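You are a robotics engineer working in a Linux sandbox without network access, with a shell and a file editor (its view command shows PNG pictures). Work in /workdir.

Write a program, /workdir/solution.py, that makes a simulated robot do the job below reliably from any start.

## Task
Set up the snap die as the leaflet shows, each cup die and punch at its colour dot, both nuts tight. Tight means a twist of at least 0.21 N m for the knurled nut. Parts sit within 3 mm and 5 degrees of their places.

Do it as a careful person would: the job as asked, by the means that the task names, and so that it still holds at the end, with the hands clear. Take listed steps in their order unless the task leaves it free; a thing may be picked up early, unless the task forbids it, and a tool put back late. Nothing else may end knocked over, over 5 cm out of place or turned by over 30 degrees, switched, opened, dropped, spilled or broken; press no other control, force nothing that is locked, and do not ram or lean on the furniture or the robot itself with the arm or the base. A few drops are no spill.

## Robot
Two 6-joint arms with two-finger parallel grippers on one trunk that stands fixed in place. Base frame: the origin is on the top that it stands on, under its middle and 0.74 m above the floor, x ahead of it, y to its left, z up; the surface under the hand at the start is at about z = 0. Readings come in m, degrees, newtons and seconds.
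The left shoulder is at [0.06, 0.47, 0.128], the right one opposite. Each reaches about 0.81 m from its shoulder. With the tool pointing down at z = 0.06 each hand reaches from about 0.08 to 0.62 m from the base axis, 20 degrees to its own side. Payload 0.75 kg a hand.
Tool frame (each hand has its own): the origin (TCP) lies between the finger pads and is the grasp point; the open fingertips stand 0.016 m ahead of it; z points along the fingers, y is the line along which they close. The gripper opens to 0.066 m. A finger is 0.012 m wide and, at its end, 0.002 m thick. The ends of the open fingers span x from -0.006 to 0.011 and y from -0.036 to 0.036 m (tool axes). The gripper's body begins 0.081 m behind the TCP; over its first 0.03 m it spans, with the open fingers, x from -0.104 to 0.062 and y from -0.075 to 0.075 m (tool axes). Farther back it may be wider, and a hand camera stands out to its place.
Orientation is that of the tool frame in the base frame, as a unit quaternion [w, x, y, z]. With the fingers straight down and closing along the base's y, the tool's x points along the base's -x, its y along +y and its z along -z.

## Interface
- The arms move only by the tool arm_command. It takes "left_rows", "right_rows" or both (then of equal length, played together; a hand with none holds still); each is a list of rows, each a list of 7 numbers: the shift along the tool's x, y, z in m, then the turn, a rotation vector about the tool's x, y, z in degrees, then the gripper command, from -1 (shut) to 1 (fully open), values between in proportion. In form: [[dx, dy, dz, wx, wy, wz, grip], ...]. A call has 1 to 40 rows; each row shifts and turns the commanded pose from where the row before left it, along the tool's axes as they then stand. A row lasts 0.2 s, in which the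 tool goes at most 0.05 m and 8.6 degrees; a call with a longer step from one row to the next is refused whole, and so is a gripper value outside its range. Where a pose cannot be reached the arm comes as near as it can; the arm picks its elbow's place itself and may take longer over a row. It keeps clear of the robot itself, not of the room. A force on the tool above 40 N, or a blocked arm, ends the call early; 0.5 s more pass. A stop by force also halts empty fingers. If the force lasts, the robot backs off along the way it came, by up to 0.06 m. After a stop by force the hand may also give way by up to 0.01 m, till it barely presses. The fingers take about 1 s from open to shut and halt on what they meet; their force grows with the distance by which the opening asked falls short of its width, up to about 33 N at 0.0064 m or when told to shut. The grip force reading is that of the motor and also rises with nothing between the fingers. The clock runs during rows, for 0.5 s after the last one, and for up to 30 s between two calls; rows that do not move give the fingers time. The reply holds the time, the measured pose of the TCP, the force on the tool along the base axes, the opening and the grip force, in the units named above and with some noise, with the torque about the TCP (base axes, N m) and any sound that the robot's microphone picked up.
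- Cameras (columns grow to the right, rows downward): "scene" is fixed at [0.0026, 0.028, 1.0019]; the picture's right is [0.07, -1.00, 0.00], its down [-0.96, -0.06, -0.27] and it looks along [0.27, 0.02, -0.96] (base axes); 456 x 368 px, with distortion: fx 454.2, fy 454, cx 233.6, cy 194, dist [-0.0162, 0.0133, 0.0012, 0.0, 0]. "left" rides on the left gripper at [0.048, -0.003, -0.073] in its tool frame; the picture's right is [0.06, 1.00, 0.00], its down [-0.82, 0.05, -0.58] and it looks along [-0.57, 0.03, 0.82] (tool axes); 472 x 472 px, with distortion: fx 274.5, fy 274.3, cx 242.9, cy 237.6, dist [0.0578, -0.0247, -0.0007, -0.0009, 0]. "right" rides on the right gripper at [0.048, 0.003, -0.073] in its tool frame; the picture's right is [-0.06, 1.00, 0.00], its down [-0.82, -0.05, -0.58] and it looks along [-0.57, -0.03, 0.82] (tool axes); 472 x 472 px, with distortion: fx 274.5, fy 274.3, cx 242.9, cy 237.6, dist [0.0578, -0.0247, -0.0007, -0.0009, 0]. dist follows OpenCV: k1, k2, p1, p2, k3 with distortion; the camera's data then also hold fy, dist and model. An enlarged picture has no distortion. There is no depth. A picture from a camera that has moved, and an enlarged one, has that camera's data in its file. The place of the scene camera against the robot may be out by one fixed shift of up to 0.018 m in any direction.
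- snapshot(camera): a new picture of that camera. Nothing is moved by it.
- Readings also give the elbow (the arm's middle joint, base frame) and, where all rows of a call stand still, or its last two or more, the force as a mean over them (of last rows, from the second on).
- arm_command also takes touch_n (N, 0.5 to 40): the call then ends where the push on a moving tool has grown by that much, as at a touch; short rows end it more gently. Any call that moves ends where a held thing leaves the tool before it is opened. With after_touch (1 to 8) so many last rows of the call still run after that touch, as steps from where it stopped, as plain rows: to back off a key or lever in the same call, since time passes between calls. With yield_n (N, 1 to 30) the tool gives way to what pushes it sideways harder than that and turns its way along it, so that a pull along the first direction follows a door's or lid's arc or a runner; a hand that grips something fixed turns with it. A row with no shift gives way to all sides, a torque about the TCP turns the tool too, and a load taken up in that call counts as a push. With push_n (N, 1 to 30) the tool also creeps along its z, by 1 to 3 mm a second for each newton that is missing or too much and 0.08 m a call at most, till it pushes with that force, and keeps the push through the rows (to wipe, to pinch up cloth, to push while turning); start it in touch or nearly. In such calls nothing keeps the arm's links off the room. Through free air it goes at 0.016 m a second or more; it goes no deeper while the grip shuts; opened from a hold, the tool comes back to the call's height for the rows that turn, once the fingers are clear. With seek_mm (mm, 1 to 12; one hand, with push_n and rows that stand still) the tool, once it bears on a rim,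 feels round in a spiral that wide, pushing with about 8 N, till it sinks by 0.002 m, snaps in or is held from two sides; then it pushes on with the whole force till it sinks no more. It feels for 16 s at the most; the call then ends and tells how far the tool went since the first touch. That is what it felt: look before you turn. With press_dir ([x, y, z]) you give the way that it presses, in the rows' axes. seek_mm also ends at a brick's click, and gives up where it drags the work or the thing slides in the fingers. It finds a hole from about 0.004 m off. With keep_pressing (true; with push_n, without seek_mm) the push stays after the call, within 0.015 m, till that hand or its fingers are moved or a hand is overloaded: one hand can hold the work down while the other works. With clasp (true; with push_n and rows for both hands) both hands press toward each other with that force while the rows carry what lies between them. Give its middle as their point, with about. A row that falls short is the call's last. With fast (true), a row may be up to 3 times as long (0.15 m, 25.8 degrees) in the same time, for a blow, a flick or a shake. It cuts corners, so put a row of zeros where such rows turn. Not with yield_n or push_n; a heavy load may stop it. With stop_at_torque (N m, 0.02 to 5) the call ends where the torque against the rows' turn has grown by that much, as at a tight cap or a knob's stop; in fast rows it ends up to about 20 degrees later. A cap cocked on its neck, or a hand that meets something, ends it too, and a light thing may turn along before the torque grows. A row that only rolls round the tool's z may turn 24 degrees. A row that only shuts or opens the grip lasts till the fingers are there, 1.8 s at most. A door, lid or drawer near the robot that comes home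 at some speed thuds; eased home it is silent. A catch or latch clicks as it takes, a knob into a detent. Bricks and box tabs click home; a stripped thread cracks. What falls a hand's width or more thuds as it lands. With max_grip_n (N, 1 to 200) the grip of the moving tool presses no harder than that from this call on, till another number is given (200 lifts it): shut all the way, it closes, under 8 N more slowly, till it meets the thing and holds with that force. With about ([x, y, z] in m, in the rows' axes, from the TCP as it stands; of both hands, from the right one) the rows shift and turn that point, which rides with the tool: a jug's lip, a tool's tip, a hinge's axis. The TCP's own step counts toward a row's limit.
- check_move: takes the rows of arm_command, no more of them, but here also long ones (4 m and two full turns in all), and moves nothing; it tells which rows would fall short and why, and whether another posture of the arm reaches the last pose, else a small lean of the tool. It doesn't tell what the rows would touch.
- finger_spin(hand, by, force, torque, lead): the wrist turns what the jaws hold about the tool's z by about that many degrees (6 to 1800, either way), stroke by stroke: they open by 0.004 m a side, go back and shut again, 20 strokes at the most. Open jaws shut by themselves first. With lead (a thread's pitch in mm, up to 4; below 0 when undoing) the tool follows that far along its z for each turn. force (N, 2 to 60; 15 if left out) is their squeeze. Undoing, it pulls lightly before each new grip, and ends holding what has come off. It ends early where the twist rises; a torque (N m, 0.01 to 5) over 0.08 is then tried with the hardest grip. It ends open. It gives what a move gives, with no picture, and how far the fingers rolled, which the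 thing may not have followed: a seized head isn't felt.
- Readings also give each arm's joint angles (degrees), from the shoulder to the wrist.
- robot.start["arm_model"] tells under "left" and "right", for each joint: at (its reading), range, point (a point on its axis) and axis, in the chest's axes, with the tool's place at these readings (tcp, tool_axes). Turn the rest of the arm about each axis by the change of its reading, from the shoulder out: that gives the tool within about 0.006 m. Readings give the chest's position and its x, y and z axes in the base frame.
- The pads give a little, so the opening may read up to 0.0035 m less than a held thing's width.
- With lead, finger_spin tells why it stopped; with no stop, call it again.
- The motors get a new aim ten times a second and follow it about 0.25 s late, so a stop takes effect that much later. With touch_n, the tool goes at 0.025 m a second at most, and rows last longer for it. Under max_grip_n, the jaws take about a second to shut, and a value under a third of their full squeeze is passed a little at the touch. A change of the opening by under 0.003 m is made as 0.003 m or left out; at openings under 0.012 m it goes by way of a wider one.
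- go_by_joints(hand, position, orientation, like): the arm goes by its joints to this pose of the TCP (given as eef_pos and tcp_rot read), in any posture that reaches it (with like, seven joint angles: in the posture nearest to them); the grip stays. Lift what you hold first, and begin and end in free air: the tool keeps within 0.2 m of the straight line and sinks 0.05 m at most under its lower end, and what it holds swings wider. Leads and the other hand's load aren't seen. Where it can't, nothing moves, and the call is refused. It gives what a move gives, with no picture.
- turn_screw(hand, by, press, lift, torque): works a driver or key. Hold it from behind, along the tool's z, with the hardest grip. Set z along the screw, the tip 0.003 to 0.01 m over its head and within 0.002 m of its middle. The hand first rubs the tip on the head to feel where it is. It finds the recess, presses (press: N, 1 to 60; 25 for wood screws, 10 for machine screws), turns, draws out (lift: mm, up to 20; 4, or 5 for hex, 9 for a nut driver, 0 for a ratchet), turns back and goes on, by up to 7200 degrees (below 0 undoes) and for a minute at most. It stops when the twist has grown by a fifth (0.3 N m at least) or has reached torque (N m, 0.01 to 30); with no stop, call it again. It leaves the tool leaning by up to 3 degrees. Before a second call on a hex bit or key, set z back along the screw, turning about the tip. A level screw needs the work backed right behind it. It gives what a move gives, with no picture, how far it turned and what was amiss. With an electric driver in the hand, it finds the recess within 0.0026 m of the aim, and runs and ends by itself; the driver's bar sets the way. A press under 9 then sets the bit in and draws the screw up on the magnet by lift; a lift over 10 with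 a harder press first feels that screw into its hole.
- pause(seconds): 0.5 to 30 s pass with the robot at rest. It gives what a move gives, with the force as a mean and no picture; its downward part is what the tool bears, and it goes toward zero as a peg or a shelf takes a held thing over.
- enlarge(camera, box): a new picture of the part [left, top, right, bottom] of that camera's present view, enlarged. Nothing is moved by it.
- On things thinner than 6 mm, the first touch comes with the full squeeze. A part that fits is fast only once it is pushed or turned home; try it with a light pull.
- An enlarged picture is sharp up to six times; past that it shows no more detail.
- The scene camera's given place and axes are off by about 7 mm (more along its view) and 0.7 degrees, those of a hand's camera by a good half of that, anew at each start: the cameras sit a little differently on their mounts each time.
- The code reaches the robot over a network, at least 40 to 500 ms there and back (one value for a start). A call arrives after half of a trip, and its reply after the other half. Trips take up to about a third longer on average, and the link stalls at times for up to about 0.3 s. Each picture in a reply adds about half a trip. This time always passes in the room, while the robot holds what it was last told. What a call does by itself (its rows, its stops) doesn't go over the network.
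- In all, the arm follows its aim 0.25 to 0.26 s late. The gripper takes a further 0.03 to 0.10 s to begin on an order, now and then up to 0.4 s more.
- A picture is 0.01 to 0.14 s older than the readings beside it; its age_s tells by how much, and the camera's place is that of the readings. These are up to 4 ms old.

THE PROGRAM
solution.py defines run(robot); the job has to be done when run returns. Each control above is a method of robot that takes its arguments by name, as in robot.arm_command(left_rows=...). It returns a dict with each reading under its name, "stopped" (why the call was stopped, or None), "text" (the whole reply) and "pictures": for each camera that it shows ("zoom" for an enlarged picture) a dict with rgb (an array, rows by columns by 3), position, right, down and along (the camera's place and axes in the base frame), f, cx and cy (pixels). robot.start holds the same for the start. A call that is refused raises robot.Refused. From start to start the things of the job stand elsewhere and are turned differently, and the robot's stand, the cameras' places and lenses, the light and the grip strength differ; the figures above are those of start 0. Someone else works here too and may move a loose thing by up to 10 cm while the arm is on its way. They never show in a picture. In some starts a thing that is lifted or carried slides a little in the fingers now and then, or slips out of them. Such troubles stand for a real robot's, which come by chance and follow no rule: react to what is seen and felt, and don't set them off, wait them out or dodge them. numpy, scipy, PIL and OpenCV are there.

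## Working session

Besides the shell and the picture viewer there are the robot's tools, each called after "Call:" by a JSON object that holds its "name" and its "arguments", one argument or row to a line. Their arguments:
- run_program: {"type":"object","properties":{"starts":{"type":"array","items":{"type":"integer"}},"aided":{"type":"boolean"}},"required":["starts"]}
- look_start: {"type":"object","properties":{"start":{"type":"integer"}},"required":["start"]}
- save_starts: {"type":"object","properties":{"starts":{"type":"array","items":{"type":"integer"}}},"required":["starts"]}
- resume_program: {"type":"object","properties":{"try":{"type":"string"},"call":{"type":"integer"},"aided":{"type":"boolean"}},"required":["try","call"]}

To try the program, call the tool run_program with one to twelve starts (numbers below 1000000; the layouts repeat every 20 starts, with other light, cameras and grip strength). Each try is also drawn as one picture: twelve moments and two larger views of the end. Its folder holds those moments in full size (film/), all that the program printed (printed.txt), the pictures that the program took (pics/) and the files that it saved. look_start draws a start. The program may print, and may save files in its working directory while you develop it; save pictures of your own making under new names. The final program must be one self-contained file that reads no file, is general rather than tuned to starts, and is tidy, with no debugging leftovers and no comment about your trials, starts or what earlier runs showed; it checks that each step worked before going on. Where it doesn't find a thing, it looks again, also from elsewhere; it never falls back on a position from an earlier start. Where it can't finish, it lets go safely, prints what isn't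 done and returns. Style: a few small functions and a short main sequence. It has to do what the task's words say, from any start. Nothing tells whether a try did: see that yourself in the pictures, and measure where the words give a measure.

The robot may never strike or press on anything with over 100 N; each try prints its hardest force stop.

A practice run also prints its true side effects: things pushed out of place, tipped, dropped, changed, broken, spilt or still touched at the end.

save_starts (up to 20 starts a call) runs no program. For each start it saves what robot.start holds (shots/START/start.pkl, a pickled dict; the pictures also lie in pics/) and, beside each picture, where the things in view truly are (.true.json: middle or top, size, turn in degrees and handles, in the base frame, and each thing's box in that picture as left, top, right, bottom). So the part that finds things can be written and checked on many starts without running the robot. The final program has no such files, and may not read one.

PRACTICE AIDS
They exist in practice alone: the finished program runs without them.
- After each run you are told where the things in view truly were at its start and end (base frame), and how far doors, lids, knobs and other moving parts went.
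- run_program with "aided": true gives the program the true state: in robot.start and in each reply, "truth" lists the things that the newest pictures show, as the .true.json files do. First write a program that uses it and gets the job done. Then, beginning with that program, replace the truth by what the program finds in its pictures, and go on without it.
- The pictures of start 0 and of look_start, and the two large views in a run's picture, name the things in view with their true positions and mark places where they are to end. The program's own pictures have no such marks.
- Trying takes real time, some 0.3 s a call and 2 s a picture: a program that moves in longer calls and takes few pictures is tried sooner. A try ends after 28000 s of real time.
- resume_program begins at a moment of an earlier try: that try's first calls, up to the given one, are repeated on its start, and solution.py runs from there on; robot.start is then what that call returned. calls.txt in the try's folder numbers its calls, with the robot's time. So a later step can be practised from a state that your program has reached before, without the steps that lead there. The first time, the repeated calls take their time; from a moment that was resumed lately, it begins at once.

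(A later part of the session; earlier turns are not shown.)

Call:
{"name": "run_program", "arguments": {
  "starts": [1008,2001,2002,2003,2004,2005,2006,2007,2009,2010,2013,2015],
  "aided": true
}}

```text
start 1008: the program ran to its end; ended at 1497 s after 561 calls; force stops 0; side effects: none; picture: runs/042_start1008/film.png
truly, at the start (base frame, m): cup die middle [0.178, 0.252, 0.013], turned 93.0 degrees; snap punch middle [0.419, -0.327, 0.034], turned -112.0 degrees; cup die middle [0.146, 0.168, 0.013], turned 52.0 degrees; snap punch middle [0.384, -0.116, 0.034], turned -166.0 degrees; cup die middle [0.282, 0.366, 0.022], turned 156.0 degrees; snap punch middle [0.347, -0.291, 0.034], turned 128.0 degrees; die spring middle [0.342, 0.332, 0.032], turned -77.0 degrees; die spring middle [0.34, 0.276, 0.032], turned 155.0 degrees; edge guide middle [0.169, -0.008, 0.007], turned -88.0 degrees; punch plate middle [0.464, -0.051, 0.024], turned 88.0 degrees; knurled nut middle [0.212, -0.17, 0.016], turned -23.0 degrees; knurled nut middle [0.292, -0.28, 0.016], turned -76.0 degrees; die bolster middle [0.315, 0.005, 0.057], turned -90.0 degrees; snap die kit board middle [0.345, 0.005, 0.025], turned -90.0 degrees; snap die leaflet middle [0.623, 0.034, 0.133], turned -90.0 degrees
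truly, at the end (base frame, m): cup die middle [0.306, 0.039, 0.033], turned 99.0 degrees; snap punch middle [0.306, 0.039, 0.079], turned 173.0 degrees; cup die middle [0.307, 0.005, 0.033], turned 154.0 degrees; snap punch middle [0.306, 0.005, 0.079], turned 145.0 degrees; cup die middle [0.307, -0.029, 0.033], turned 16.0 degrees; snap punch middle [0.307, -0.029, 0.079], turned 177.0 degrees; die spring middle [0.307, 0.09, 0.053], turned -78.0 degrees; die spring middle [0.307, -0.08, 0.053], turned 55.0 degrees; edge guide middle [0.344, 0.005, 0.038], turned 90.0 degrees; punch plate middle [0.306, 0.005, 0.084], turned 90.0 degrees; knurled nut middle [0.307, -0.08, 0.099], turned -47.0 degrees; knurled nut middle [0.307, 0.09, 0.099], turned -168.0 degrees; orange t-shirt middle [0.351, -0.518, 0.038], its own corners (two of the hem, then the upper outer ends) [[0.359, -0.598, 0.006], [0.347, -0.527, 0.005], [0.449, -0.469, 0.005], [0.275, -0.573, 0.005]], the middle of its top edge [0.375, -0.431, 0.012], 20% lying open; pressing basket middle [0.36, -0.522, 0.05], turned 0.0 degrees; die bolster middle [0.315, 0.005, 0.057], turned -90.0 degrees; snap die kit board middle [0.345, 0.005, 0.025], turned -90.0 degrees
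yellow cup die: it slipped out of the fingers
The snap die is set up.

start 2001: the program ran to its end; ended at 1097 s after 457 calls; force stops 0; side effects: none; picture: runs/042_start2001/film.png
truly, at the start (base frame, m): cup die middle [0.211, 0.154, 0.022], turned -31.0 degrees; snap punch middle [0.356, -0.355, 0.034], turned 39.0 degrees; cup die middle [0.212, 0.114, 0.022], turned -47.0 degrees; snap punch middle [0.364, -0.183, 0.034], turned 161.0 degrees; cup die middle [0.222, 0.3, 0.022], turned 97.0 degrees; snap punch middle [0.421, -0.292, 0.034], turned -113.0 degrees; die spring middle [0.39, 0.054, 0.032], turned -117.0 degrees; edge guide middle [0.164, -0.164, 0.007], turned 97.0 degrees; punch plate middle [0.457, -0.068, 0.025], turned -102.0 degrees; knurled nut middle [0.225, -0.184, 0.016], turned -170.0 degrees; knurled nut middle [0.287, -0.339, 0.016], turned 45.0 degrees; die bolster middle [0.315, -0.045, 0.057], turned -90.0 degrees; snap die kit board middle [0.345, -0.045, 0.025], turned -90.0 degrees; snap die leaflet middle [0.612, -0.045, 0.133], turned -90.0 degrees
truly, at the end (base frame, m): cup die middle [0.307, -0.011, 0.033], turned -37.0 degrees; snap punch middle [0.307, -0.012, 0.079], turned 90.0 degrees; cup die middle [0.307, -0.046, 0.033], turned -47.0 degrees; snap punch middle [0.307, -0.045, 0.079], turned 179.0 degrees; cup die middle [0.307, -0.08, 0.033], turned -175.0 degrees; snap punch middle [0.307, -0.08, 0.079], turned -92.0 degrees; die spring middle [0.307, 0.039, 0.053], turned 33.0 degrees; die spring middle [0.306, -0.13, 0.053], turned -77.0 degrees; edge guide middle [0.343, -0.045, 0.038], turned 90.0 degrees; punch plate middle [0.306, -0.046, 0.084], turned -90.0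 degrees; knurled nut middle [0.307, 0.04, 0.099], turned 166.0 degrees; knurled nut middle [0.307, -0.13, 0.099], turned -23.0 degrees; orange t-shirt middle [0.351, -0.568, 0.038], its own corners (two of the hem, then the upper outer ends) [[0.359, -0.648, 0.006], [0.347, -0.577, 0.005], [0.449, -0.519, 0.005], [0.275, -0.623, 0.005]], the middle of its top edge [0.375, -0.481, 0.012], 20% lying open; pressing basket middle [0.36, -0.572, 0.05], turned 0.0 degrees; die bolster middle [0.315, -0.045, 0.057], turned -90.0 degrees; snap die kit board middle [0.345, -0.045, 0.025], turned -90.0 degrees
The snap die is set up.

start 2002: the program ran to its end; ended at 1057 s after 434 calls; force stops 0; side effects: none; picture: runs/042_start2002/film.png
truly, at the start (base frame, m): cup die middle [0.198, 0.194, 0.022], turned -7.0 degrees; snap punch middle [0.303, -0.357, 0.034], turned -45.0 degrees; cup die middle [0.244, 0.155, 0.022], turned -93.0 degrees; snap punch middle [0.415, -0.182, 0.034], turned 154.0 degrees; cup die middle [0.169, 0.245, 0.013], turned 119.0 degrees; snap punch middle [0.362, -0.246, 0.035], turned -23.0 degrees; die spring middle [0.354, 0.374, 0.032], turned -58.0 degrees; die spring middle [0.332, 0.205, 0.032], turned 102.0 degrees; edge guide middle [0.125, 0.05, 0.007], turned 110.0 degrees; punch plate middle [0.474, 0.088, 0.022], turned -97.0 degrees; knurled nut middle [0.226, -0.142, 0.016], turned 43.0 degrees; knurled nut middle [0.188, -0.222, 0.016], turned -98.0 degrees; die bolster middle [0.315, 0.005, 0.057], turned -90.0 degrees; snap die kit board middle [0.345, 0.005, 0.025], turned -90.0 degrees; snap die leaflet middle [0.62, 0.075, 0.133], turned -90.0 degrees
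truly, at the end (base frame, m): cup die middle [0.306, 0.04, 0.033], turned 12.0 degrees; snap punch middle [0.307, 0.039, 0.079], turned -63.0 degrees; cup die middle [0.307, 0.005, 0.033], turned -93.0 degrees; snap punch middle [0.307, 0.006, 0.079], turned -173.0 degrees; cup die middle [0.306, -0.028, 0.033], turned 9.0 degrees; snap punch middle [0.307, -0.029, 0.079], turned 114.0 degrees; die spring middle [0.307, 0.09, 0.053], turned -66.0 degrees; die spring middle [0.307, -0.08, 0.053], turned 169.0 degrees; edge guide middle [0.344, 0.006, 0.038], turned 90.0 degrees; punch plate middle [0.307, 0.006, 0.084], turned -90.0 degrees; knurled nut middle [0.307, 0.09, 0.099], turned -42.0 degrees; knurled nut middle [0.307, -0.08, 0.099], turned -152.0 degrees; orange t-shirt middle [0.351, -0.518, 0.038], its own corners (two of the hem, then the upper outer ends) [[0.359, -0.598, 0.006], [0.347, -0.527, 0.005], [0.449, -0.469, 0.005], [0.275, -0.573, 0.005]], the middle of its top edge [0.375, -0.431, 0.012], 20% lying open; pressing basket middle [0.36, -0.522, 0.05], turned 0.0 degrees; die bolster middle [0.315, 0.005, 0.057], turned -90.0 degrees; snap die kit board middle [0.345, 0.005, 0.025], turned -90.0 degrees
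The snap die is set up.

start 2003: the program ran to its end; ended at 1164 s after 478 calls; force stops 0; side effects: none; picture: runs/042_start2003/film.png
truly, at the start (base frame, m): cup die middle [0.206, 0.211, 0.022], turned 34.0 degrees; cup die middle [0.258, 0.099, 0.022], turned -124.0 degrees; snap punch middle [0.381, -0.207, 0.034], turned -113.0 degrees; cup die middle [0.227, 0.263, 0.022], turned -138.0 degrees; snap punch middle [0.422, -0.283, 0.034], turned 95.0 degrees; die spring middle [0.452, 0.327, 0.032], turned -19.0 degrees; die spring middle [0.315, 0.24, 0.032], turned 9.0 degrees; edge guide middle [0.197, 0.015, 0.016], turned 176.0 degrees; punch plate middle [0.456, 0.045, 0.023], turned 78.0 degrees; knurled nut middle [0.217, -0.22, 0.016], turned 26.0 degrees; knurled nut middle [0.232, -0.335, 0.016], turned 50.0 degrees; die bolster middle [0.315, -0.045, 0.057], turned -90.0 degrees; snap die kit board middle [0.345, -0.045, 0.025], turned -90.0 degrees; snap die leaflet middle [0.617, -0.071, 0.133], turned -91.0 degrees
truly, at the end (base frame, m): cup die middle [0.307, -0.011, 0.033], turned -5.0 degrees; snap punch middle [0.307, -0.011, 0.079], turned -83.0 degrees; cup die middle [0.307, -0.045, 0.033], turned 175.0 degrees; snap punch middle [0.307, -0.044, 0.079], turned -101.0 degrees; cup die middle [0.306, -0.079, 0.033], turned 112.0 degrees; snap punch middle [0.307, -0.079, 0.079], turned 105.0 degrees; die spring middle [0.306, 0.041, 0.053], turned -166.0 degrees; die spring middle [0.306, -0.13, 0.053], turned -14.0 degrees; edge guide middle [0.343, -0.045, 0.038], turned -90.0 degrees; punch plate middle [0.307, -0.045, 0.084], turned 90.0 degrees; knurled nut middle [0.307, 0.04, 0.099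], turned -62.0 degrees; knurled nut middle [0.307, -0.13, 0.099], turned -14.0 degrees; orange t-shirt middle [0.351, -0.568, 0.038], its own corners (two of the hem, then the upper outer ends) [[0.359, -0.648, 0.006], [0.347, -0.577, 0.005], [0.449, -0.519, 0.005], [0.275, -0.623, 0.005]], the middle of its top edge [0.375, -0.481, 0.012], 20% lying open; pressing basket middle [0.36, -0.572, 0.05], turned 0.0 degrees; die bolster middle [0.315, -0.045, 0.057], turned -90.0 degrees; snap die kit board middle [0.345, -0.045, 0.025], turned -90.0 degrees
edge guide: it slipped out of the fingers
spring: it slipped out of the fingers
The snap die is set up.

start 2004: the program ran to its end; ended at 1495 s after 578 calls; force stops 0; side effects: none; picture: runs/042_start2004/film.png
truly, at the start (base frame, m): cup die middle [0.214, 0.171, 0.022], turned 11.0 degrees; snap punch middle [0.358, -0.358, 0.034], turned 135.0 degrees; cup die middle [0.166, 0.118, 0.013], turned 103.0 degrees; snap punch middle [0.46, -0.228, 0.034], turned 104.0 degrees; cup die middle [0.194, 0.234, 0.022], turned 31.0 degrees; snap punch middle [0.446, -0.301, 0.034], turned -42.0 degrees; die spring middle [0.348, 0.333, 0.032], turned -164.0 degrees; die spring middle [0.374, 0.116, 0.032], turned 21.0 degrees; edge guide middle [0.222, -0.128, 0.016], turned -122.0 degrees; punch plate middle [0.42, -0.013, 0.024], turned 70.0 degrees; knurled nut middle [0.297, -0.274, 0.016], turned -1.0 degrees; knurled nut middle [0.275, -0.336, 0.016], turned -58.0 degrees; die bolster middle [0.315, -0.045, 0.057], turned -90.0 degrees; snap die kit board middle [0.345, -0.045, 0.025], turned -90.0 degrees; snap die leaflet middle [0.614, -0.093, 0.133], turned -90.0 degrees
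truly, at the end (base frame, m): cup die middle [0.307, -0.011, 0.033], turned 5.0 degrees; snap punch middle [0.307, -0.011, 0.079], turned -177.0 degrees; cup die middle [0.306, -0.045, 0.033], turned 75.0 degrees; snap punch middle [0.306, -0.045, 0.079], turned 115.0 degrees; cup die middle [0.307, -0.08, 0.033], turned 111.0 degrees; snap punch middle [0.307, -0.08, 0.079], turned -53.0 degrees; die spring middle [0.307, 0.039, 0.053], turned -177.0 degrees; die spring middle [0.306, -0.131, 0.053], turned 21.0 degrees; edge guide middle [0.343, -0.045, 0.038], turned -90.0 degrees; punch plate middle [0.306, -0.045, 0.084], turned 90.0 degrees; knurled nut middle [0.307, 0.039, 0.099], turned 172.0 degrees; knurled nut middle [0.306, -0.131, 0.099], turned 149.0 degrees; orange t-shirt middle [0.351, -0.568, 0.038], its own corners (two of the hem, then the upper outer ends) [[0.359, -0.648, 0.006], [0.347, -0.577, 0.005], [0.449, -0.519, 0.005], [0.275, -0.623, 0.005]], the middle of its top edge [0.375, -0.481, 0.012], 20% lying open; pressing basket middle [0.36, -0.572, 0.05], turned 0.0 degrees; die bolster middle [0.315, -0.046, 0.057], turned -90.0 degrees; snap die kit board middle [0.345, -0.046, 0.025], turned -90.0 degrees
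nut: it slipped out of the fingers
nut: it slipped out of the fingers
nut: the grip missed
The snap die is set up.

start 2005: the program ran to its end; ended at 1025 s after 425 calls; force stops 0; side effects: none; picture: runs/042_start2005/film.png
truly, at the start (base frame, m): cup die middle [0.28, 0.26, 0.022], turned 145.0 degrees; snap punch middle [0.419, -0.396, 0.034], turned 169.0 degrees; cup die middle [0.215, 0.129, 0.022], turned 96.0 degrees; snap punch middle [0.317, -0.242, 0.034], turned -40.0 degrees; cup die middle [0.281, 0.313, 0.022], turned -147.0 degrees; die spring middle [0.46, 0.302, 0.032], turned -9.0 degrees; die spring middle [0.357, 0.189, 0.032], turned -104.0 degrees; edge guide middle [0.155, -0.137, 0.007], turned -89.0 degrees; punch plate middle [0.453, -0.117, 0.024], turned -79.0 degrees; knurled nut middle [0.247, -0.225, 0.016], turned -74.0 degrees; knurled nut middle [0.266, -0.325, 0.016], turned -157.0 degrees; die bolster middle [0.315, -0.045, 0.057], turned -90.0 degrees; snap die kit board middle [0.345, -0.045, 0.025], turned -90.0 degrees; snap die leaflet middle [0.612, -0.045, 0.133], turned -90.0 degrees
truly, at the end (base frame, m): cup die middle [0.307, -0.011, 0.033], turned 155.0 degrees; snap punch middle [0.307, -0.011, 0.079], turned 131.0 degrees; cup die middle [0.306, -0.045, 0.033], turned 75.0 degrees; snap punch middle [0.307, -0.045, 0.079], turned -22.0 degrees; cup die middle [0.306, -0.079, 0.033], turned -82.0 degrees; snap punch middle [0.307, -0.079, 0.079], turned -11.0 degrees; die spring middle [0.307, 0.041, 0.053], turned -4.0 degrees; die spring middle [0.306, -0.13, 0.053], turned -103.0 degrees; edge guide middle [0.344, -0.045, 0.038], turned -90.0 degrees; punch plate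 middle [0.307, -0.045, 0.084], turned -90.0 degrees; knurled nut middle [0.307, 0.04, 0.099], turned 154.0 degrees; knurled nut middle [0.307, -0.13, 0.099], turned 139.0 degrees; orange t-shirt middle [0.351, -0.568, 0.038], its own corners (two of the hem, then the upper outer ends) [[0.359, -0.648, 0.006], [0.347, -0.577, 0.005], [0.449, -0.519, 0.005], [0.275, -0.623, 0.005]], the middle of its top edge [0.375, -0.481, 0.012], 20% lying open; pressing basket middle [0.36, -0.572, 0.05], turned 0.0 degrees; die bolster middle [0.315, -0.045, 0.057], turned -90.0 degrees; snap die kit board middle [0.345, -0.045, 0.025], turned -90.0 degrees
The snap die is set up.

start 2006: the program ran to its end; ended at 1165 s after 427 calls; force stops 0; side effects: none; picture: runs/042_start2006/film.png
truly, at the start (base frame, m): cup die middle [0.285, 0.18, 0.024], turned -90.0 degrees; snap punch middle [0.312, -0.338, 0.034], turned 119.0 degrees; cup die middle [0.175, 0.165, 0.013], turned -43.0 degrees; snap punch middle [0.323, -0.221, 0.034], turned -179.0 degrees; cup die middle [0.255, 0.224, 0.022], turned 83.0 degrees; snap punch middle [0.456, -0.307, 0.034], turned -73.0 degrees; die spring middle [0.473, 0.278, 0.032], turned 90.0 degrees; die spring middle [0.379, 0.051, 0.032], turned -95.0 degrees; edge guide middle [0.172, 0.009, 0.013], turned -119.0 degrees; punch plate middle [0.435, -0.045, 0.025], turned -90.0 degrees; knurled nut middle [0.255, -0.246, 0.016], turned 31.0 degrees; knurled nut middle [0.285, -0.295, 0.016], turned -90.0 degrees; die bolster middle [0.315, -0.045, 0.057], turned -90.0 degrees; snap die kit board middle [0.345, -0.045, 0.025], turned -90.0 degrees; snap die leaflet middle [0.62, -0.066, 0.133], turned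 -89.0 degrees
truly, at the end (base frame, m): cup die middle [0.303, -0.012, 0.033], turned -57.0 degrees; snap punch middle [0.303, -0.013, 0.079], turned 97.0 degrees; cup die middle [0.304, -0.046, 0.033], turned -73.0 degrees; snap punch middle [0.303, -0.047, 0.079], turned -158.0 degrees; cup die middle [0.305, -0.081, 0.033], turned 19.0 degrees; snap punch middle [0.304, -0.081, 0.079], turned -72.0 degrees; die spring middle [0.302, 0.038, 0.053], turned 109.0 degrees; edge guide middle [0.341, -0.046, 0.038], turned -89.0 degrees; punch plate middle [0.304, -0.047, 0.084], turned -89.0 degrees; knurled nut middle [0.303, 0.038, 0.099], turned 61.0 degrees; knurled nut middle [0.305, -0.132, 0.099], turned -152.0 degrees; orange t-shirt middle [0.351, -0.568, 0.038], its own corners (two of the hem, then the upper outer ends) [[0.359, -0.648, 0.006], [0.347, -0.577, 0.005], [0.449, -0.519, 0.005], [0.275, -0.623, 0.005]], the middle of its top edge [0.375, -0.481, 0.012], 20% lying open; pressing basket middle [0.36, -0.572, 0.05], turned 0.0 degrees; die bolster middle [0.312, -0.047, 0.057], turned -89.0 degrees; snap die kit board middle [0.345, -0.045, 0.025], turned -90.0 degrees
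punch plate: it slipped out of the fingers
The snap die is set up.

start 2007: the program ran to its end; ended at 1298 s after 488 calls; force stops 0; side effects: none; picture: runs/042_start2007/film.png
truly, at the start (base frame, m): cup die middle [0.172, 0.197, 0.013], turned 1.0 degrees; snap punch middle [0.328, -0.347, 0.034], turned 138.0 degrees; cup die middle [0.206, 0.114, 0.022], turned -25.0 degrees; snap punch middle [0.413, -0.187, 0.034], turned -135.0 degrees; cup die middle [0.235, 0.308, 0.022], turned -146.0 degrees; snap punch middle [0.461, -0.287, 0.034], turned 4.0 degrees; die spring middle [0.42, 0.2, 0.032], turned -26.0 degrees; die spring middle [0.321, 0.197, 0.032], turned -37.0 degrees; edge guide middle [0.188, -0.07, 0.016], turned 14.0 degrees; punch plate middle [0.435, -0.045, 0.025], turned -90.0 degrees; knurled nut middle [0.243, -0.226, 0.016], turned -173.0 degrees; knurled nut middle [0.255, -0.287, 0.016], turned -112.0 degrees; die bolster middle [0.315, -0.045, 0.057], turned -90.0 degrees; snap die kit board middle [0.345, -0.045, 0.025], turned -90.0 degrees; snap die leaflet middle [0.618, -0.061, 0.133], turned -91.0 degrees
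truly, at the end (base frame, m): cup die middle [0.307, -0.01, 0.033], turned -79.0 degrees; snap punch middle [0.306, -0.012, 0.079], turned 155.0 degrees; cup die middle [0.307, -0.044, 0.033], turned -83.0 degrees; snap punch middle [0.307, -0.045, 0.079], turned -113.0 degrees; cup die middle [0.306, -0.079, 0.033], turned -55.0 degrees; snap punch middle [0.306, -0.08, 0.079], turned 2.0 degrees; die spring middle [0.307, 0.04, 0.053], turned -21.0 degrees; die spring middle [0.306, -0.13, 0.053], turned -60.0 degrees; edge guide middle [0.344, -0.045, 0.038], turned 90.0 degrees; punch plate middle [0.307, -0.045, 0.084], turned -90.0 degrees; knurled nut middle [0.307, 0.04, 0.099], turned 115.0 degrees; knurled nut middle [0.307, -0.13, 0.099], turned -93.0 degrees; orange t-shirt middle [0.351, -0.568, 0.038], its own corners (two of the hem, then the upper outer ends) [[0.359, -0.648, 0.006], [0.347, -0.577, 0.005], [0.449, -0.519, 0.005], [0.275, -0.623, 0.005]], the middle of its top edge [0.375, -0.481, 0.012], 20% lying open; pressing basket middle [0.36, -0.572, 0.05], turned 0.0 degrees; die bolster middle [0.315, -0.045, 0.057], turned -90.0 degrees; snap die kit board middle [0.345, -0.045, 0.025], turned -90.0 degrees
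The snap die is set up.

start 2009: the program ran to its end; ended at 2911 s after 1021 calls; force stops 0; side effects: none; picture: runs/042_start2009/film.png
truly, at the start (base frame, m): cup die middle [0.23, 0.223, 0.022], turned 101.0 degrees; snap punch middle [0.314, -0.347, 0.034], turned -25.0 degrees; cup die middle [0.262, 0.145, 0.022], turned -99.0 degrees; snap punch middle [0.417, -0.208, 0.034], turned -61.0 degrees; cup die middle [0.237, 0.305, 0.022], turned -30.0 degrees; snap punch middle [0.426, -0.318, 0.034], turned -12.0 degrees; die spring middle [0.401, 0.296, 0.032], turned -69.0 degrees; die spring middle [0.391, 0.128, 0.032], turned -124.0 degrees; edge guide middle [0.132, -0.046, 0.007], turned 110.0 degrees; punch plate middle [0.435, -0.045, 0.025], turned -90.0 degrees; knurled nut middle [0.213, -0.214, 0.016], turned -107.0 degrees; knurled nut middle [0.26, -0.306, 0.016], turned -100.0 degrees; die bolster middle [0.315, -0.045, 0.057], turned -90.0 degrees; snap die kit board middle [0.345, -0.045, 0.025], turned -90.0 degrees; snap die leaflet middle [0.618, -0.025, 0.133], turned -88.0 degrees
truly, at the end (base frame, m): cup die middle [0.31, -0.008, 0.033], turned 154.0 degrees; snap punch middle [0.31, -0.007, 0.079], turned -93.0 degrees; cup die middle [0.31, -0.042, 0.033], turned -104.0 degrees; snap punch middle [0.31, -0.041, 0.079], turned -59.0 degrees; cup die middle [0.31, -0.076, 0.033], turned 45.0 degrees; snap punch middle [0.311, -0.075, 0.079], turned -12.0 degrees; die spring middle [0.308, 0.043, 0.053], turned -69.0 degrees; die spring middle [0.311, -0.126, 0.053], turned -149.0 degrees; edge guide middle [0.348, -0.041, 0.038], turned 91.0 degrees; punch plate middle [0.31, -0.041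, 0.084], turned -89.0 degrees; knurled nut middle [0.312, -0.127, 0.099], turned -126.0 degrees; knurled nut middle [0.309, 0.043, 0.099], turned -130.0 degrees; orange t-shirt middle [0.351, -0.568, 0.038], its own corners (two of the hem, then the upper outer ends) [[0.359, -0.648, 0.006], [0.347, -0.577, 0.005], [0.449, -0.519, 0.005], [0.275, -0.623, 0.005]], the middle of its top edge [0.375, -0.481, 0.012], 20% lying open; pressing basket middle [0.36, -0.572, 0.05], turned 0.0 degrees; die bolster middle [0.318, -0.042, 0.057], turned -89.0 degrees; snap die kit board middle [0.345, -0.045, 0.025], turned -90.0 degrees
yellow cup die: it is not where it was
edge guide: the arm was stopped on its way
edge guide: it does not sit right
edge guide: it did not go in
edge guide: the arm was stopped on its way
edge guide: the fingers could not get at it
edge guide: the fingers could not get at it
green cup die: it is not where it was
red cup die: it is not under the hand
red cup die: the arm was stopped on its way
red cup die: it is not under the hand
yellow cup die: it is not where it was
yellow cup die: the grip missed
yellow cup die: the fingers could not get at it
yellow cup die: the fingers could not get at it
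yellow cup die: the fingers met something
yellow cup die: the fingers met something
yellow cup die: the fingers met something
yellow cup die: the fingers met something
The snap die is set up.

start 2010: the program ran to its end; ended at 1186 s after 461 calls; force stops 0; side effects: none; picture: runs/042_start2010/film.png
truly, at the start (base frame, m): cup die middle [0.175, 0.226, 0.013], turned -177.0 degrees; snap punch middle [0.333, -0.341, 0.034], turned 3.0 degrees; cup die middle [0.244, 0.145, 0.022], turned -23.0 degrees; snap punch middle [0.444, -0.202, 0.034], turned 26.0 degrees; cup die middle [0.221, 0.295, 0.022], turned -20.0 degrees; snap punch middle [0.429, -0.274, 0.034], turned -67.0 degrees; die spring middle [0.415, 0.324, 0.032], turned -169.0 degrees; die spring middle [0.331, 0.14, 0.032], turned -34.0 degrees; edge guide middle [0.164, -0.165, 0.012], turned 119.0 degrees; punch plate middle [0.427, 0.126, 0.017], turned 110.0 degrees; knurled nut middle [0.238, -0.219, 0.016], turned -149.0 degrees; knurled nut middle [0.257, -0.271, 0.016], turned 60.0 degrees; die bolster middle [0.315, -0.045, 0.057], turned -90.0 degrees; snap die kit board middle [0.345, -0.045, 0.025], turned -90.0 degrees; snap die leaflet middle [0.616, -0.07, 0.133], turned -91.0 degrees
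truly, at the end (base frame, m): cup die middle [0.307, -0.01, 0.033], turned -98.0 degrees; snap punch middle [0.307, -0.01, 0.079], turned 74.0 degrees; cup die middle [0.307, -0.045, 0.033], turned 108.0 degrees; snap punch middle [0.307, -0.044, 0.079], turned 8.0 degrees; cup die middle [0.306, -0.078, 0.033], turned 69.0 degrees; snap punch middle [0.307, -0.078, 0.079], turned -67.0 degrees; die spring middle [0.307, 0.04, 0.053], turned -145.0 degrees; edge guide middle [0.343, -0.044, 0.038], turned 90.0 degrees; punch plate middle [0.307, -0.044, 0.084], turned 90.0 degrees; knurled nut middle [0.307, 0.04, 0.099], turned 95.0 degrees; knurled nut middle [0.307, -0.13, 0.099], turned -10.0 degrees; orange t-shirt middle [0.351, -0.568, 0.038], its own corners (two of the hem, then the upper outer ends) [[0.359, -0.648, 0.006], [0.347, -0.577, 0.005], [0.449, -0.519, 0.005], [0.275, -0.623, 0.005]], the middle of its top edge [0.375, -0.481, 0.012], 20% lying open; pressing basket middle [0.36, -0.572, 0.05], turned 0.0 degrees; die bolster middle [0.315, -0.045, 0.057], turned -90.0 degrees; snap die kit board middle [0.345, -0.045, 0.025], turned -90.0 degrees
yellow cup die: it is not where it was
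The snap die is set up.

start 2013: the program ran to its end; ended at 1435 s after 538 calls; force stops 0; side effects: none; picture: runs/042_start2013/film.png
truly, at the start (base frame, m): cup die middle [0.178, 0.185, 0.013], turned -116.0 degrees; snap punch middle [0.339, -0.421, 0.034], turned -64.0 degrees; cup die middle [0.247, 0.12, 0.022], turned 101.0 degrees; snap punch middle [0.334, -0.25, 0.034], turned 95.0 degrees; cup die middle [0.206, 0.233, 0.022], turned -69.0 degrees; snap punch middle [0.357, -0.325, 0.034], turned 140.0 degrees; die spring middle [0.475, 0.178, 0.032], turned 176.0 degrees; die spring middle [0.333, 0.24, 0.032], turned -81.0 degrees; edge guide middle [0.191, -0.077, 0.016], turned -69.0 degrees; punch plate middle [0.447, 0.029, 0.024], turned -110.0 degrees; knurled nut middle [0.206, -0.236, 0.016], turned 141.0 degrees; knurled nut middle [0.247, -0.305, 0.016], turned -173.0 degrees; die bolster middle [0.315, -0.045, 0.057], turned -90.0 degrees; snap die kit board middle [0.345, -0.045, 0.025], turned -90.0 degrees; snap die leaflet middle [0.618, -0.029, 0.133], turned -88.0 degrees
truly, at the end (base frame, m): cup die middle [0.307, -0.011, 0.033], turned 34.0 degrees; snap punch middle [0.308, -0.011, 0.079], turned 75.0 degrees; cup die middle [0.307, -0.045, 0.033], turned 73.0 degrees; snap punch middle [0.307, -0.045, 0.079], turned 108.0 degrees; cup die middle [0.307, -0.079, 0.033], turned -165.0 degrees; snap punch middle [0.307, -0.079, 0.079], turned 101.0 degrees; die spring middle [0.307, -0.129, 0.053], turned 134.0 degrees; die spring middle [0.307, 0.04, 0.053], turned -96.0 degrees; edge guide middle [0.344, -0.045, 0.038], turned -90.0 degrees; punch plate middle [0.307, -0.045,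 0.084], turned -90.0 degrees; knurled nut middle [0.307, 0.04, 0.099], turned -14.0 degrees; knurled nut middle [0.307, -0.13, 0.099], turned 117.0 degrees; orange t-shirt middle [0.351, -0.568, 0.038], its own corners (two of the hem, then the upper outer ends) [[0.359, -0.648, 0.006], [0.347, -0.577, 0.005], [0.449, -0.519, 0.005], [0.275, -0.623, 0.005]], the middle of its top edge [0.375, -0.481, 0.012], 20% lying open; pressing basket middle [0.36, -0.572, 0.05], turned 0.0 degrees; die bolster middle [0.315, -0.045, 0.057], turned -90.0 degrees; snap die kit board middle [0.345, -0.045, 0.025], turned -90.0 degrees
green cup die: it slipped out of the fingers
red cup die: it slipped out of the fingers
red cup die: it slipped out of the fingers
The snap die is set up.

start 2015: the program ran to its end; ended at 1340 s after 503 calls; force stops 0; side effects: none; picture: runs/042_start2015/film.png
truly, at the start (base frame, m): cup die middle [0.285, 0.18, 0.024], turned -90.0 degrees; snap punch middle [0.352, -0.334, 0.034], turned -19.0 degrees; cup die middle [0.218, 0.151, 0.022], turned 169.0 degrees; snap punch middle [0.41, -0.137, 0.034], turned -86.0 degrees; cup die middle [0.253, 0.323, 0.022], turned -62.0 degrees; snap punch middle [0.439, -0.285, 0.034], turned -72.0 degrees; die spring middle [0.436, 0.268, 0.032], turned -109.0 degrees; die spring middle [0.349, 0.145, 0.032], turned 65.0 degrees; edge guide middle [0.204, -0.113, 0.016], turned 144.0 degrees; punch plate middle [0.474, 0.042, 0.021], turned -88.0 degrees; knurled nut middle [0.263, -0.19, 0.016], turned -25.0 degrees; knurled nut middle [0.236, -0.24, 0.016], turned -167.0 degrees; die bolster middle [0.315, -0.045, 0.057], turned -90.0 degrees; snap die kit board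 middle [0.345, -0.045, 0.025], turned -90.0 degrees; snap die leaflet middle [0.612, -0.045, 0.133], turned -90.0 degrees
truly, at the end (base frame, m): cup die middle [0.307, -0.01, 0.033], turned -70.0 degrees; snap punch middle [0.307, -0.01, 0.079], turned 23.0 degrees; cup die middle [0.307, -0.044, 0.033], turned 120.0 degrees; snap punch middle [0.307, -0.044, 0.079], turned -66.0 degrees; cup die middle [0.307, -0.078, 0.033], turned 16.0 degrees; snap punch middle [0.308, -0.078, 0.079], turned -83.0 degrees; die spring middle [0.307, 0.041, 0.053], turned -120.0 degrees; die spring middle [0.306, -0.13, 0.053], turned 56.0 degrees; edge guide middle [0.344, -0.045, 0.038], turned -90.0 degrees; punch plate middle [0.307, -0.044, 0.084], turned -90.0 degrees; knurled nut middle [0.307, 0.04, 0.099], turned -31.0 degrees; knurled nut middle [0.307, -0.13, 0.099], turned 170.0 degrees; orange t-shirt middle [0.351, -0.568, 0.038], its own corners (two of the hem, then the upper outer ends) [[0.359, -0.648, 0.006], [0.347, -0.577, 0.005], [0.449, -0.519, 0.005], [0.275, -0.623, 0.005]], the middle of its top edge [0.375, -0.481, 0.012], 20% lying open; pressing basket middle [0.36, -0.572, 0.05], turned 0.0 degrees; die bolster middle [0.315, -0.045, 0.057], turned -90.0 degrees; snap die kit board middle [0.345, -0.045, 0.025], turned -90.0 degrees
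edge guide: the arm was stopped on its way
edge guide: the arm was stopped on its way
The snap die is set up.
```

```bash
cd /workdir; for r in 2015 2009; do echo "--- $r"; grep -vE ' reach | ways | die [0-9]' runs/042_start$r/log.txt | grep -E -B3 'arm was stopped' | cut -c1-330; done
```

```text
--- 2015
118/341 move right True 0.08 [-114.0 -67.6 28.3] [0.0 -0.0 -1.0] [28.2 3.1 54.1] [-0.0 0.0 -1.0]
121/351 track 0.99 E(-0.5 -1.6 -0.3) t90:0
122/354   >> None right hand out of reach, approached as far as the arm can: row 10 (row 10: joint 5 at its end (1 is at the shoulder); short by 0.002 m and 6.0 degrees)
122/354 TROUBLE the arm was stopped on its way
122/354 == put_on edge guide [-111.5 -69.6 15.7]
124/383   >> None right hand out of reach, approached as far as the arm can: row 5 (row 5: joint 5 at its end (1 is at the shoulder); short by 0.011 m and 1.0 degrees)
124/383 TROUBLE the arm was stopped on its way
--- 2009
136/389 move right False 13.04 [-180.2 -5.7 20.4] [-0.7 -0.0 -0.7] [-99.5 -94.4 70.4] [0.7 -0.0 -0.7]
139/421 track 0.67 E(-1.0 0.2 -0.3) t180:0
140/424   >> stopped in row 12 (right hand): the arm was blocked (forearm on something outside); the commanded pose is now the measured one the right forearm leant on something, up to 43 N / hardest press of base, trunk or arm so far: 43 N / stopped in row 12 (right hand): the arm was blocked (forearm on something outside); the 
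140/424 TROUBLE the arm was stopped on its way
--
329/846 !! cup [-8.0 0.0 39.0 33.0]
329/846 !! cup [79.0 -16.0 19.0 90.0]
330/846   >> None left hand out of reach, approached as far as the arm can: row 13 (row 13: joint 2 at its end (1 is at the shoulder); short by 0.001 m and 5.0 degrees) / hardest press of base, trunk or arm so far: 43 N
330/846 TROUBLE the arm was stopped on its way
--
521/1478   >> None hardest press of base, trunk or arm so far: 43 N
522/1481   >> None hardest press of base, trunk or arm so far: 43 N
523/1481   >> None left hand out of reach, approached as far as the arm can: row 1 (row 1: the arm is stretched; short by 0.012 m and 1.0 degrees) / hardest press of base, trunk or arm so far: 43 N
523/1481 TROUBLE the arm was stopped on its way
```

```bash
cd /workdir && grep -vE ' reach | ways | die [0-9]|learn| grip | stroke ' runs/042_start2009/log.txt | cut -c1-135 | sed -n '13,150p'
```

```text
47/162 track 0.90 E(0.5 1.0 -0.4) t0:0
50/169 grasp [-1.0 -1.0 -1.5 -0.3 -0.2 -0.0]
52/171 lifted 18.20 [9.3 -0.0 30.3]
54/179 inhand 0.87 32.05 [-0.0 0.3 -0.9 0.0 0.7 -0.0]
54/179 lineup [-1.2 -2.1 -9.7 -1.0 -0.2 0.3] E(0.1 -0.1 -0.0) t1:1
56/182 inhand 0.85 31.14 [-0.0 0.3 -0.9 -0.0 0.6 -0.0]
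56/182 lineup [0.1 -0.4 2.3 -0.4 -0.1 -0.1] E(-0.2 -0.8 0.6) t0:0
57/185 lower True [-7.7 -34.2 20.9] [-1.5 2.2 -2.4]
61/190 seated 0.62 0.77 [0.2 -0.1 -0.9 0.0 0.2 0.0] E(-0.1 -0.1 0.0) t0:0
61/190 == put_on red cup die [-86.4 267.6 24.8]
64/198 inspect 0.66 0.60 E(1.8 0.4 -0.6) t0:0
64/198 move left True 0.34 [-81.8 268.4 38.3] [-0.1 -0.0 -1.0] [-7.0 32.8 53.0] [-0.1 0.0 -1.0]
66/204 track 0.67 E(0.7 0.5 -0.4) t0:0
70/213 grasp [-0.6 0.1 -1.9 0.0 0.1 0.2]
72/216 lifted 18.20 [6.1 -0.0 30.8]
74/221 inhand 0.79 25.01 [-0.2 0.1 -0.7 0.0 0.2 -0.0]
74/221 lineup [-2.2 -0.7 -9.1 -0.6 0.1 0.2] E(0.4 -0.4 0.4) t1:0
78/229 inhand 0.79 24.69 [0.1 0.1 -1.1 0.0 0.2 0.0]
78/229 lineup [0.6 -0.4 -1.2 0.1 0.1 0.1] E(0.6 0.3 0.5) t0:0
79/232 lower True [-8.1 34.2 20.5] [0.6 -1.6 0.3]
83/238 seated 0.65 0.63 [-0.2 0.3 0.0 -0.2 -0.2 0.0] E(0.2 -0.2 -0.2) t0:0
83/238 == put_on yellow cup die [-55.0 191.0 24.4]
86/251 inspect 0.24 0.09 E(53.5 127.6 0.1) t92:90
88/256 inspect 0.10 0.04 E(37.9 96.6 2.5) t0:90
88/256 TROUBLE it is not where it was
88/256 == put_on yellow cup die [-94.2 96.9 17.4]
90/274 inspect 0.77 0.48 E(0.4 0.1 0.0) t92:90
90/274 move left False 8.69 [-101.8 107.9 27.9] [0.7 -0.2 -0.7] [-98.9 -98.7 39.1] [-0.7 0.0 -0.7]
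94/296 track 0.90 E(0.2 1.4 -0.0) t91:90
97/302 grasp [-0.9 1.4 -3.4 -0.0 -0.1 -0.2]
98/303 grasp [-1.9 0.1 1.4 -0.5 -0.0 -0.3]
100/306 lifted 18.20 [13.0 0.0 23.6]
102/314 inhand 0.72 15.02 [-0.4 0.1 -0.6 -0.1 -0.4 0.0]
105/321 lower True [-99.7 -105.6 9.5] [0.6 -3.9 2.8]
107/323 == put_on yellow cup die [-99.6 -105.6 26.5]
111/337 inspect 0.65 0.59 E(-0.2 0.1 -0.6) t0:0
111/337 move right True 0.19 [-98.3 -104.6 37.4] [-0.0 0.0 -1.0] [-6.0 2.0 51.8] [-0.0 0.0 -1.0]
113/342 track 0.72 E(-0.5 -0.2 -0.4) t0:0
116/349 grasp [-0.2 0.1 -0.4 0.3 -0.1 0.0]
118/352 lifted 18.20 [3.0 0.0 28.9]
120/356 inhand 0.72 11.80 [0.3 -0.2 0.3 -0.1 1.5 -0.0]
120/356 lineup [1.6 2.1 -10.0 1.1 -1.1 -0.1] E(0.5 0.3 -0.2) t2:0
122/360 inhand 0.75 12.74 [0.6 -0.1 -0.3 -0.1 1.0 -0.0]
122/360 lineup [-0.0 -0.3 -0.7 -0.1 0.4 0.3] E(-0.3 -0.5 0.5) t0:1
123/362 lower True [-8.5 0.7 31.1] [-1.9 -1.9 -1.5]
125/366 inhand 0.67 9.80 [0.5 0.0 -0.1 0.1 0.7 0.0]
125/366 lineup [-0.7 -1.7 -14.4 -0.2 0.4 -0.3] E(-0.2 -0.4 0.4) t0:1
128/371 inhand 0.75 11.90 [0.6 -0.0 -0.3 -0.0 1.1 -0.0]
128/371 lineup [0.2 -0.0 -1.0 0.1 -0.3 -0.1] E(-0.1 -0.0 -0.2) t0:1
129/374 lower True [-8.6 -0.1 20.0] [0.3 -0.8 0.5]
133/379 seated 0.70 0.65 [-0.2 0.0 0.1 0.4 -0.3 -0.0] E(-0.2 -0.1 -0.2) t0:0
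133/379 == put_on edge guide [-185.6 -3.6 2.4]
136/389 inspect 0.78 0.72 E(0.1 1.1 -0.2) t90:0
136/389 move right False 13.04 [-180.2 -5.7 20.4] [-0.7 -0.0 -0.7] [-99.5 -94.4 70.4] [0.7 -0.0 -0.7]
139/421 track 0.67 E(-1.0 0.2 -0.3) t180:0
140/424   >> stopped in row 12 (right hand): the arm was blocked (forearm on something outside); the commanded pose is now the measured
140/424 TROUBLE the arm was stopped on its way
140/424 == put_on edge guide [-184.0 -0.8 6.7]
140/426 !! cup [-3.0 42.0 39.0 39.0]
140/426 !! cup [-8.0 0.0 39.0 29.0]
140/426 !! cup [79.0 -8.0 19.0 89.0]
140/426 !! bolster [3.0 3.0 1.0]
141/426   >> None the right wrist leant on something, up to 9 N / hardest press of base, trunk or arm so far: 43 N
141/432 !! cup [-3.0 42.0 39.0 39.0]
141/432 !! cup [-8.0 0.0 39.0 29.0]
141/432 !! cup [79.0 -16.0 19.0 90.0]
142/432   >> None hardest press of base, trunk or arm so far: 43 N
142/432 !! cup [-3.0 42.0 39.0 39.0]
142/432 !! cup [-8.0 0.0 39.0 29.0]
142/432 !! cup [79.0 -16.0 19.0 90.0]
143/432 inspect 0.98 0.92 E(-0.7 1.1 -0.2) t180:0
143/432 move right True 0.10 [-184.7 2.9 18.3] [0.0 0.0 -1.0] [27.8 2.8 52.8] [-0.0 -0.0 -1.0]
143/436 !! cup [-3.0 42.0 39.0 39.0]
143/436 !! cup [-8.0 0.0 39.0 29.0]
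143/436 !! cup [79.0 -16.0 19.0 90.0]
144/436   >> None hardest press of base, trunk or arm so far: 43 N
144/436 !! cup [-3.0 42.0 39.0 39.0]
144/436 !! cup [-8.0 0.0 39.0 29.0]
144/436 !! cup [79.0 -16.0 19.0 90.0]
145/436 track 0.74 E(-0.2 0.4 0.1) t180:0
145/439 !! cup [-3.0 42.0 39.0 39.0]
145/439 !! cup [-8.0 0.0 39.0 29.0]
145/439 !! cup [79.0 -16.0 19.0 90.0]
146/439   >> None hardest press of base, trunk or arm so far: 43 N
146/440 !! cup [-3.0 42.0 39.0 39.0]
146/440 !! cup [-8.0 0.0 39.0 29.0]
146/440 !! cup [79.0 -16.0 19.0 90.0]
147/440 grasp [-1.3 -0.1 -1.2 0.3 0.2 0.0]
147/441 !! cup [-3.0 42.0 39.0 39.0]
147/441 !! cup [-8.0 0.0 39.0 29.0]
147/441 !! cup [79.0 -16.0 19.0 90.0]
148/441   >> None hardest press of base, trunk or arm so far: 43 N
148/443 !! cup [-3.0 42.0 39.0 39.0]
148/443 !! cup [-8.0 0.0 39.0 29.0]
148/443 !! cup [79.0 -16.0 19.0 90.0]
149/443   >> None hardest press of base, trunk or arm so far: 43 N
149/443 lifted 13.50 [2.6 0.0 5.7]
149/449 !! cup [-3.0 42.0 39.0 39.0]
149/449 !! cup [-8.0 0.0 39.0 29.0]
149/449 !! cup [79.0 -16.0 19.0 90.0]
150/449   >> None hardest press of base, trunk or arm so far: 43 N
150/449 !! cup [-3.0 42.0 39.0 39.0]
150/449 !! cup [-8.0 0.0 39.0 29.0]
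150/449 !! cup [79.0 -16.0 19.0 90.0]
151/449 inhand 0.74 37.27 [-0.4 0.0 -1.4 -0.0 -0.7 -0.0]
151/449 lineup [0.8 -0.7 -11.4 -1.0 -0.8 -0.2] E(-0.1 0.6 -0.3) t179:1
151/451 !! cup [-3.0 42.0 39.0 39.0]
151/451 !! cup [-8.0 0.0 39.0 29.0]
151/451 !! cup [79.0 -16.0 19.0 90.0]
152/451   >> None hardest press of base, trunk or arm so far: 43 N
152/454 !! cup [-3.0 42.0 39.0 39.0]
152/454 !! cup [-8.0 0.0 39.0 29.0]
152/454 !! cup [79.0 -16.0 19.0 90.0]
153/454   >> None hardest press of base, trunk or arm so far: 43 N
153/456 !! cup [-3.0 42.0 39.0 39.0]
153/456 !! cup [-8.0 0.0 39.0 29.0]
153/456 !! cup [79.0 -16.0 19.0 90.0]
154/456   >> None hardest press of base, trunk or arm so far: 43 N
154/459 !! cup [-3.0 42.0 39.0 39.0]
154/459 !! cup [-8.0 0.0 39.0 29.0]
154/459 !! cup [79.0 -16.0 19.0 90.0]
155/459   >> None hardest press of base, trunk or arm so far: 43 N
155/459 !! cup [-3.0 42.0 39.0 39.0]
155/459 !! cup [-8.0 0.0 39.0 29.0]
155/459 !! cup [79.0 -16.0 19.0 90.0]
156/459 inhand 0.73 36.42 [-0.4 0.1 -1.4 0.1 -0.3 -0.1]
156/459 lineup [-1.0 -3.0 -7.4 -0.4 0.7 0.0] E(-0.1 -0.1 -0.3) t179:1
156/462 !! cup [-3.0 42.0 39.0 39.0]
156/462 !! cup [-8.0 0.0 39.0 29.0]
156/462 !! cup [79.0 -16.0 19.0 90.0]
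157/462   >> None hardest press of base, trunk or arm so far: 43 N
157/464 !! cup [-3.0 42.0 39.0 39.0]
157/464 !! cup [-8.0 0.0 39.0 30.0]
157/464 !! cup [79.0 -16.0 19.0 90.0]
158/464   >> None hardest press of base, trunk or arm so far: 43 N
158/466 !! cup [-3.0 42.0 39.0 39.0]
158/466 !! cup [-8.0 0.0 39.0 30.0]
158/466 !! cup [79.0 -16.0 19.0 90.0]
```

```bash
cd /workdir && grep -E 'ways|inspect|track' runs/042_start2009/log.txt | grep -E '^1(3[4-9]|4[0-5])/' | cut -c1-150; echo; grep -E 'ways|inspect|track|move' runs/042_start2015/log.txt | grep -E '^1(1[6-9]|2[0-9])/' | cut -c1-150; python - <<'E'
import cv2,numpy as np,glob
A=[]
for r,cs in (('2009',(136,139,143)),('2015',(118,121,126))):
    row=[]
    for c in cs:
        f=glob.glob(f'runs/042_start{r}/own/{c:04d}_*.png'); g=glob.glob(f'runs/042_start{r}/s{c:04d}_*.jpg')
        row.append(cv2.resize(cv2.imread(f[0])[::-1,::-1,::-1],(472,472)) if f else np.zeros((472,472,3),np.uint8))
    A.append(np.hstack(row))
cv2.imwrite('v/a.png',np.vstack(A))
E
```

```text
136/389 ways [43.0 69.1 73.8] [17.9 45.4 55.0] [44.7 70.3 71.8] [12.7 40.9 49.4]
136/389 inspect 0.78 0.72 E(0.1 1.1 -0.2) t90:0
139/421 ways [25.7 94.2 67.1] [25.5 90.8 69.3] [33.5 75.3 67.4] [32.5 74.0 66.7]
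139/421 track 0.67 E(-1.0 0.2 -0.3) t180:0
143/432 ways [43.7 75.5 90.6] [56.2 78.0 92.2] [39.8 91.2 103.3] [52.9 92.2 104.0]
143/432 inspect 0.98 0.92 E(-0.7 1.1 -0.2) t180:0
145/436 ways [41.7 77.3 74.2] [41.7 77.4 74.2] [31.9 87.0 78.3] [30.7 86.8 78.0]
145/436 track 0.74 E(-0.2 0.4 0.1) t180:0

118/341 ways [43.7 73.7 89.6] [40.0 68.8 85.8] [30.3 59.5 78.7] [30.2 59.6 78.9]
118/341 inspect 0.96 0.90 E(-0.5 -1.4 -0.2) t0:0
118/341 move right True 0.08 [-114.0 -67.6 28.3] [0.0 -0.0 -1.0] [28.2 3.1 54.1] [-0.0 0.0 -1.0]
121/351 ways [38.3 78.5 88.8] [38.3 78.5 88.8] [43.6 93.2 99.0] [41.6 92.1 97.9]
121/351 track 0.99 E(-0.5 -1.6 -0.3) t90:0
126/412 ways [51.1 90.1 101.5] [51.0 90.0 101.4] [59.9 81.2 92.3] [60.0 81.3 92.3]
126/412 inspect 0.98 0.92 E(-0.1 -0.1 -0.3) t180:0
126/412 move right True 0.20 [-108.7 -69.8 27.2] [-0.0 0.0 -1.0] [28.2 3.1 53.1] [-0.0 0.0 -1.0]
129/424 ways [45.9 75.5 93.1] [46.0 75.5 93.2] [36.3 76.5 91.7] [36.8 77.1 92.3]
129/424 track 0.93 E(0.1 -1.9 -0.3) t180:0
```

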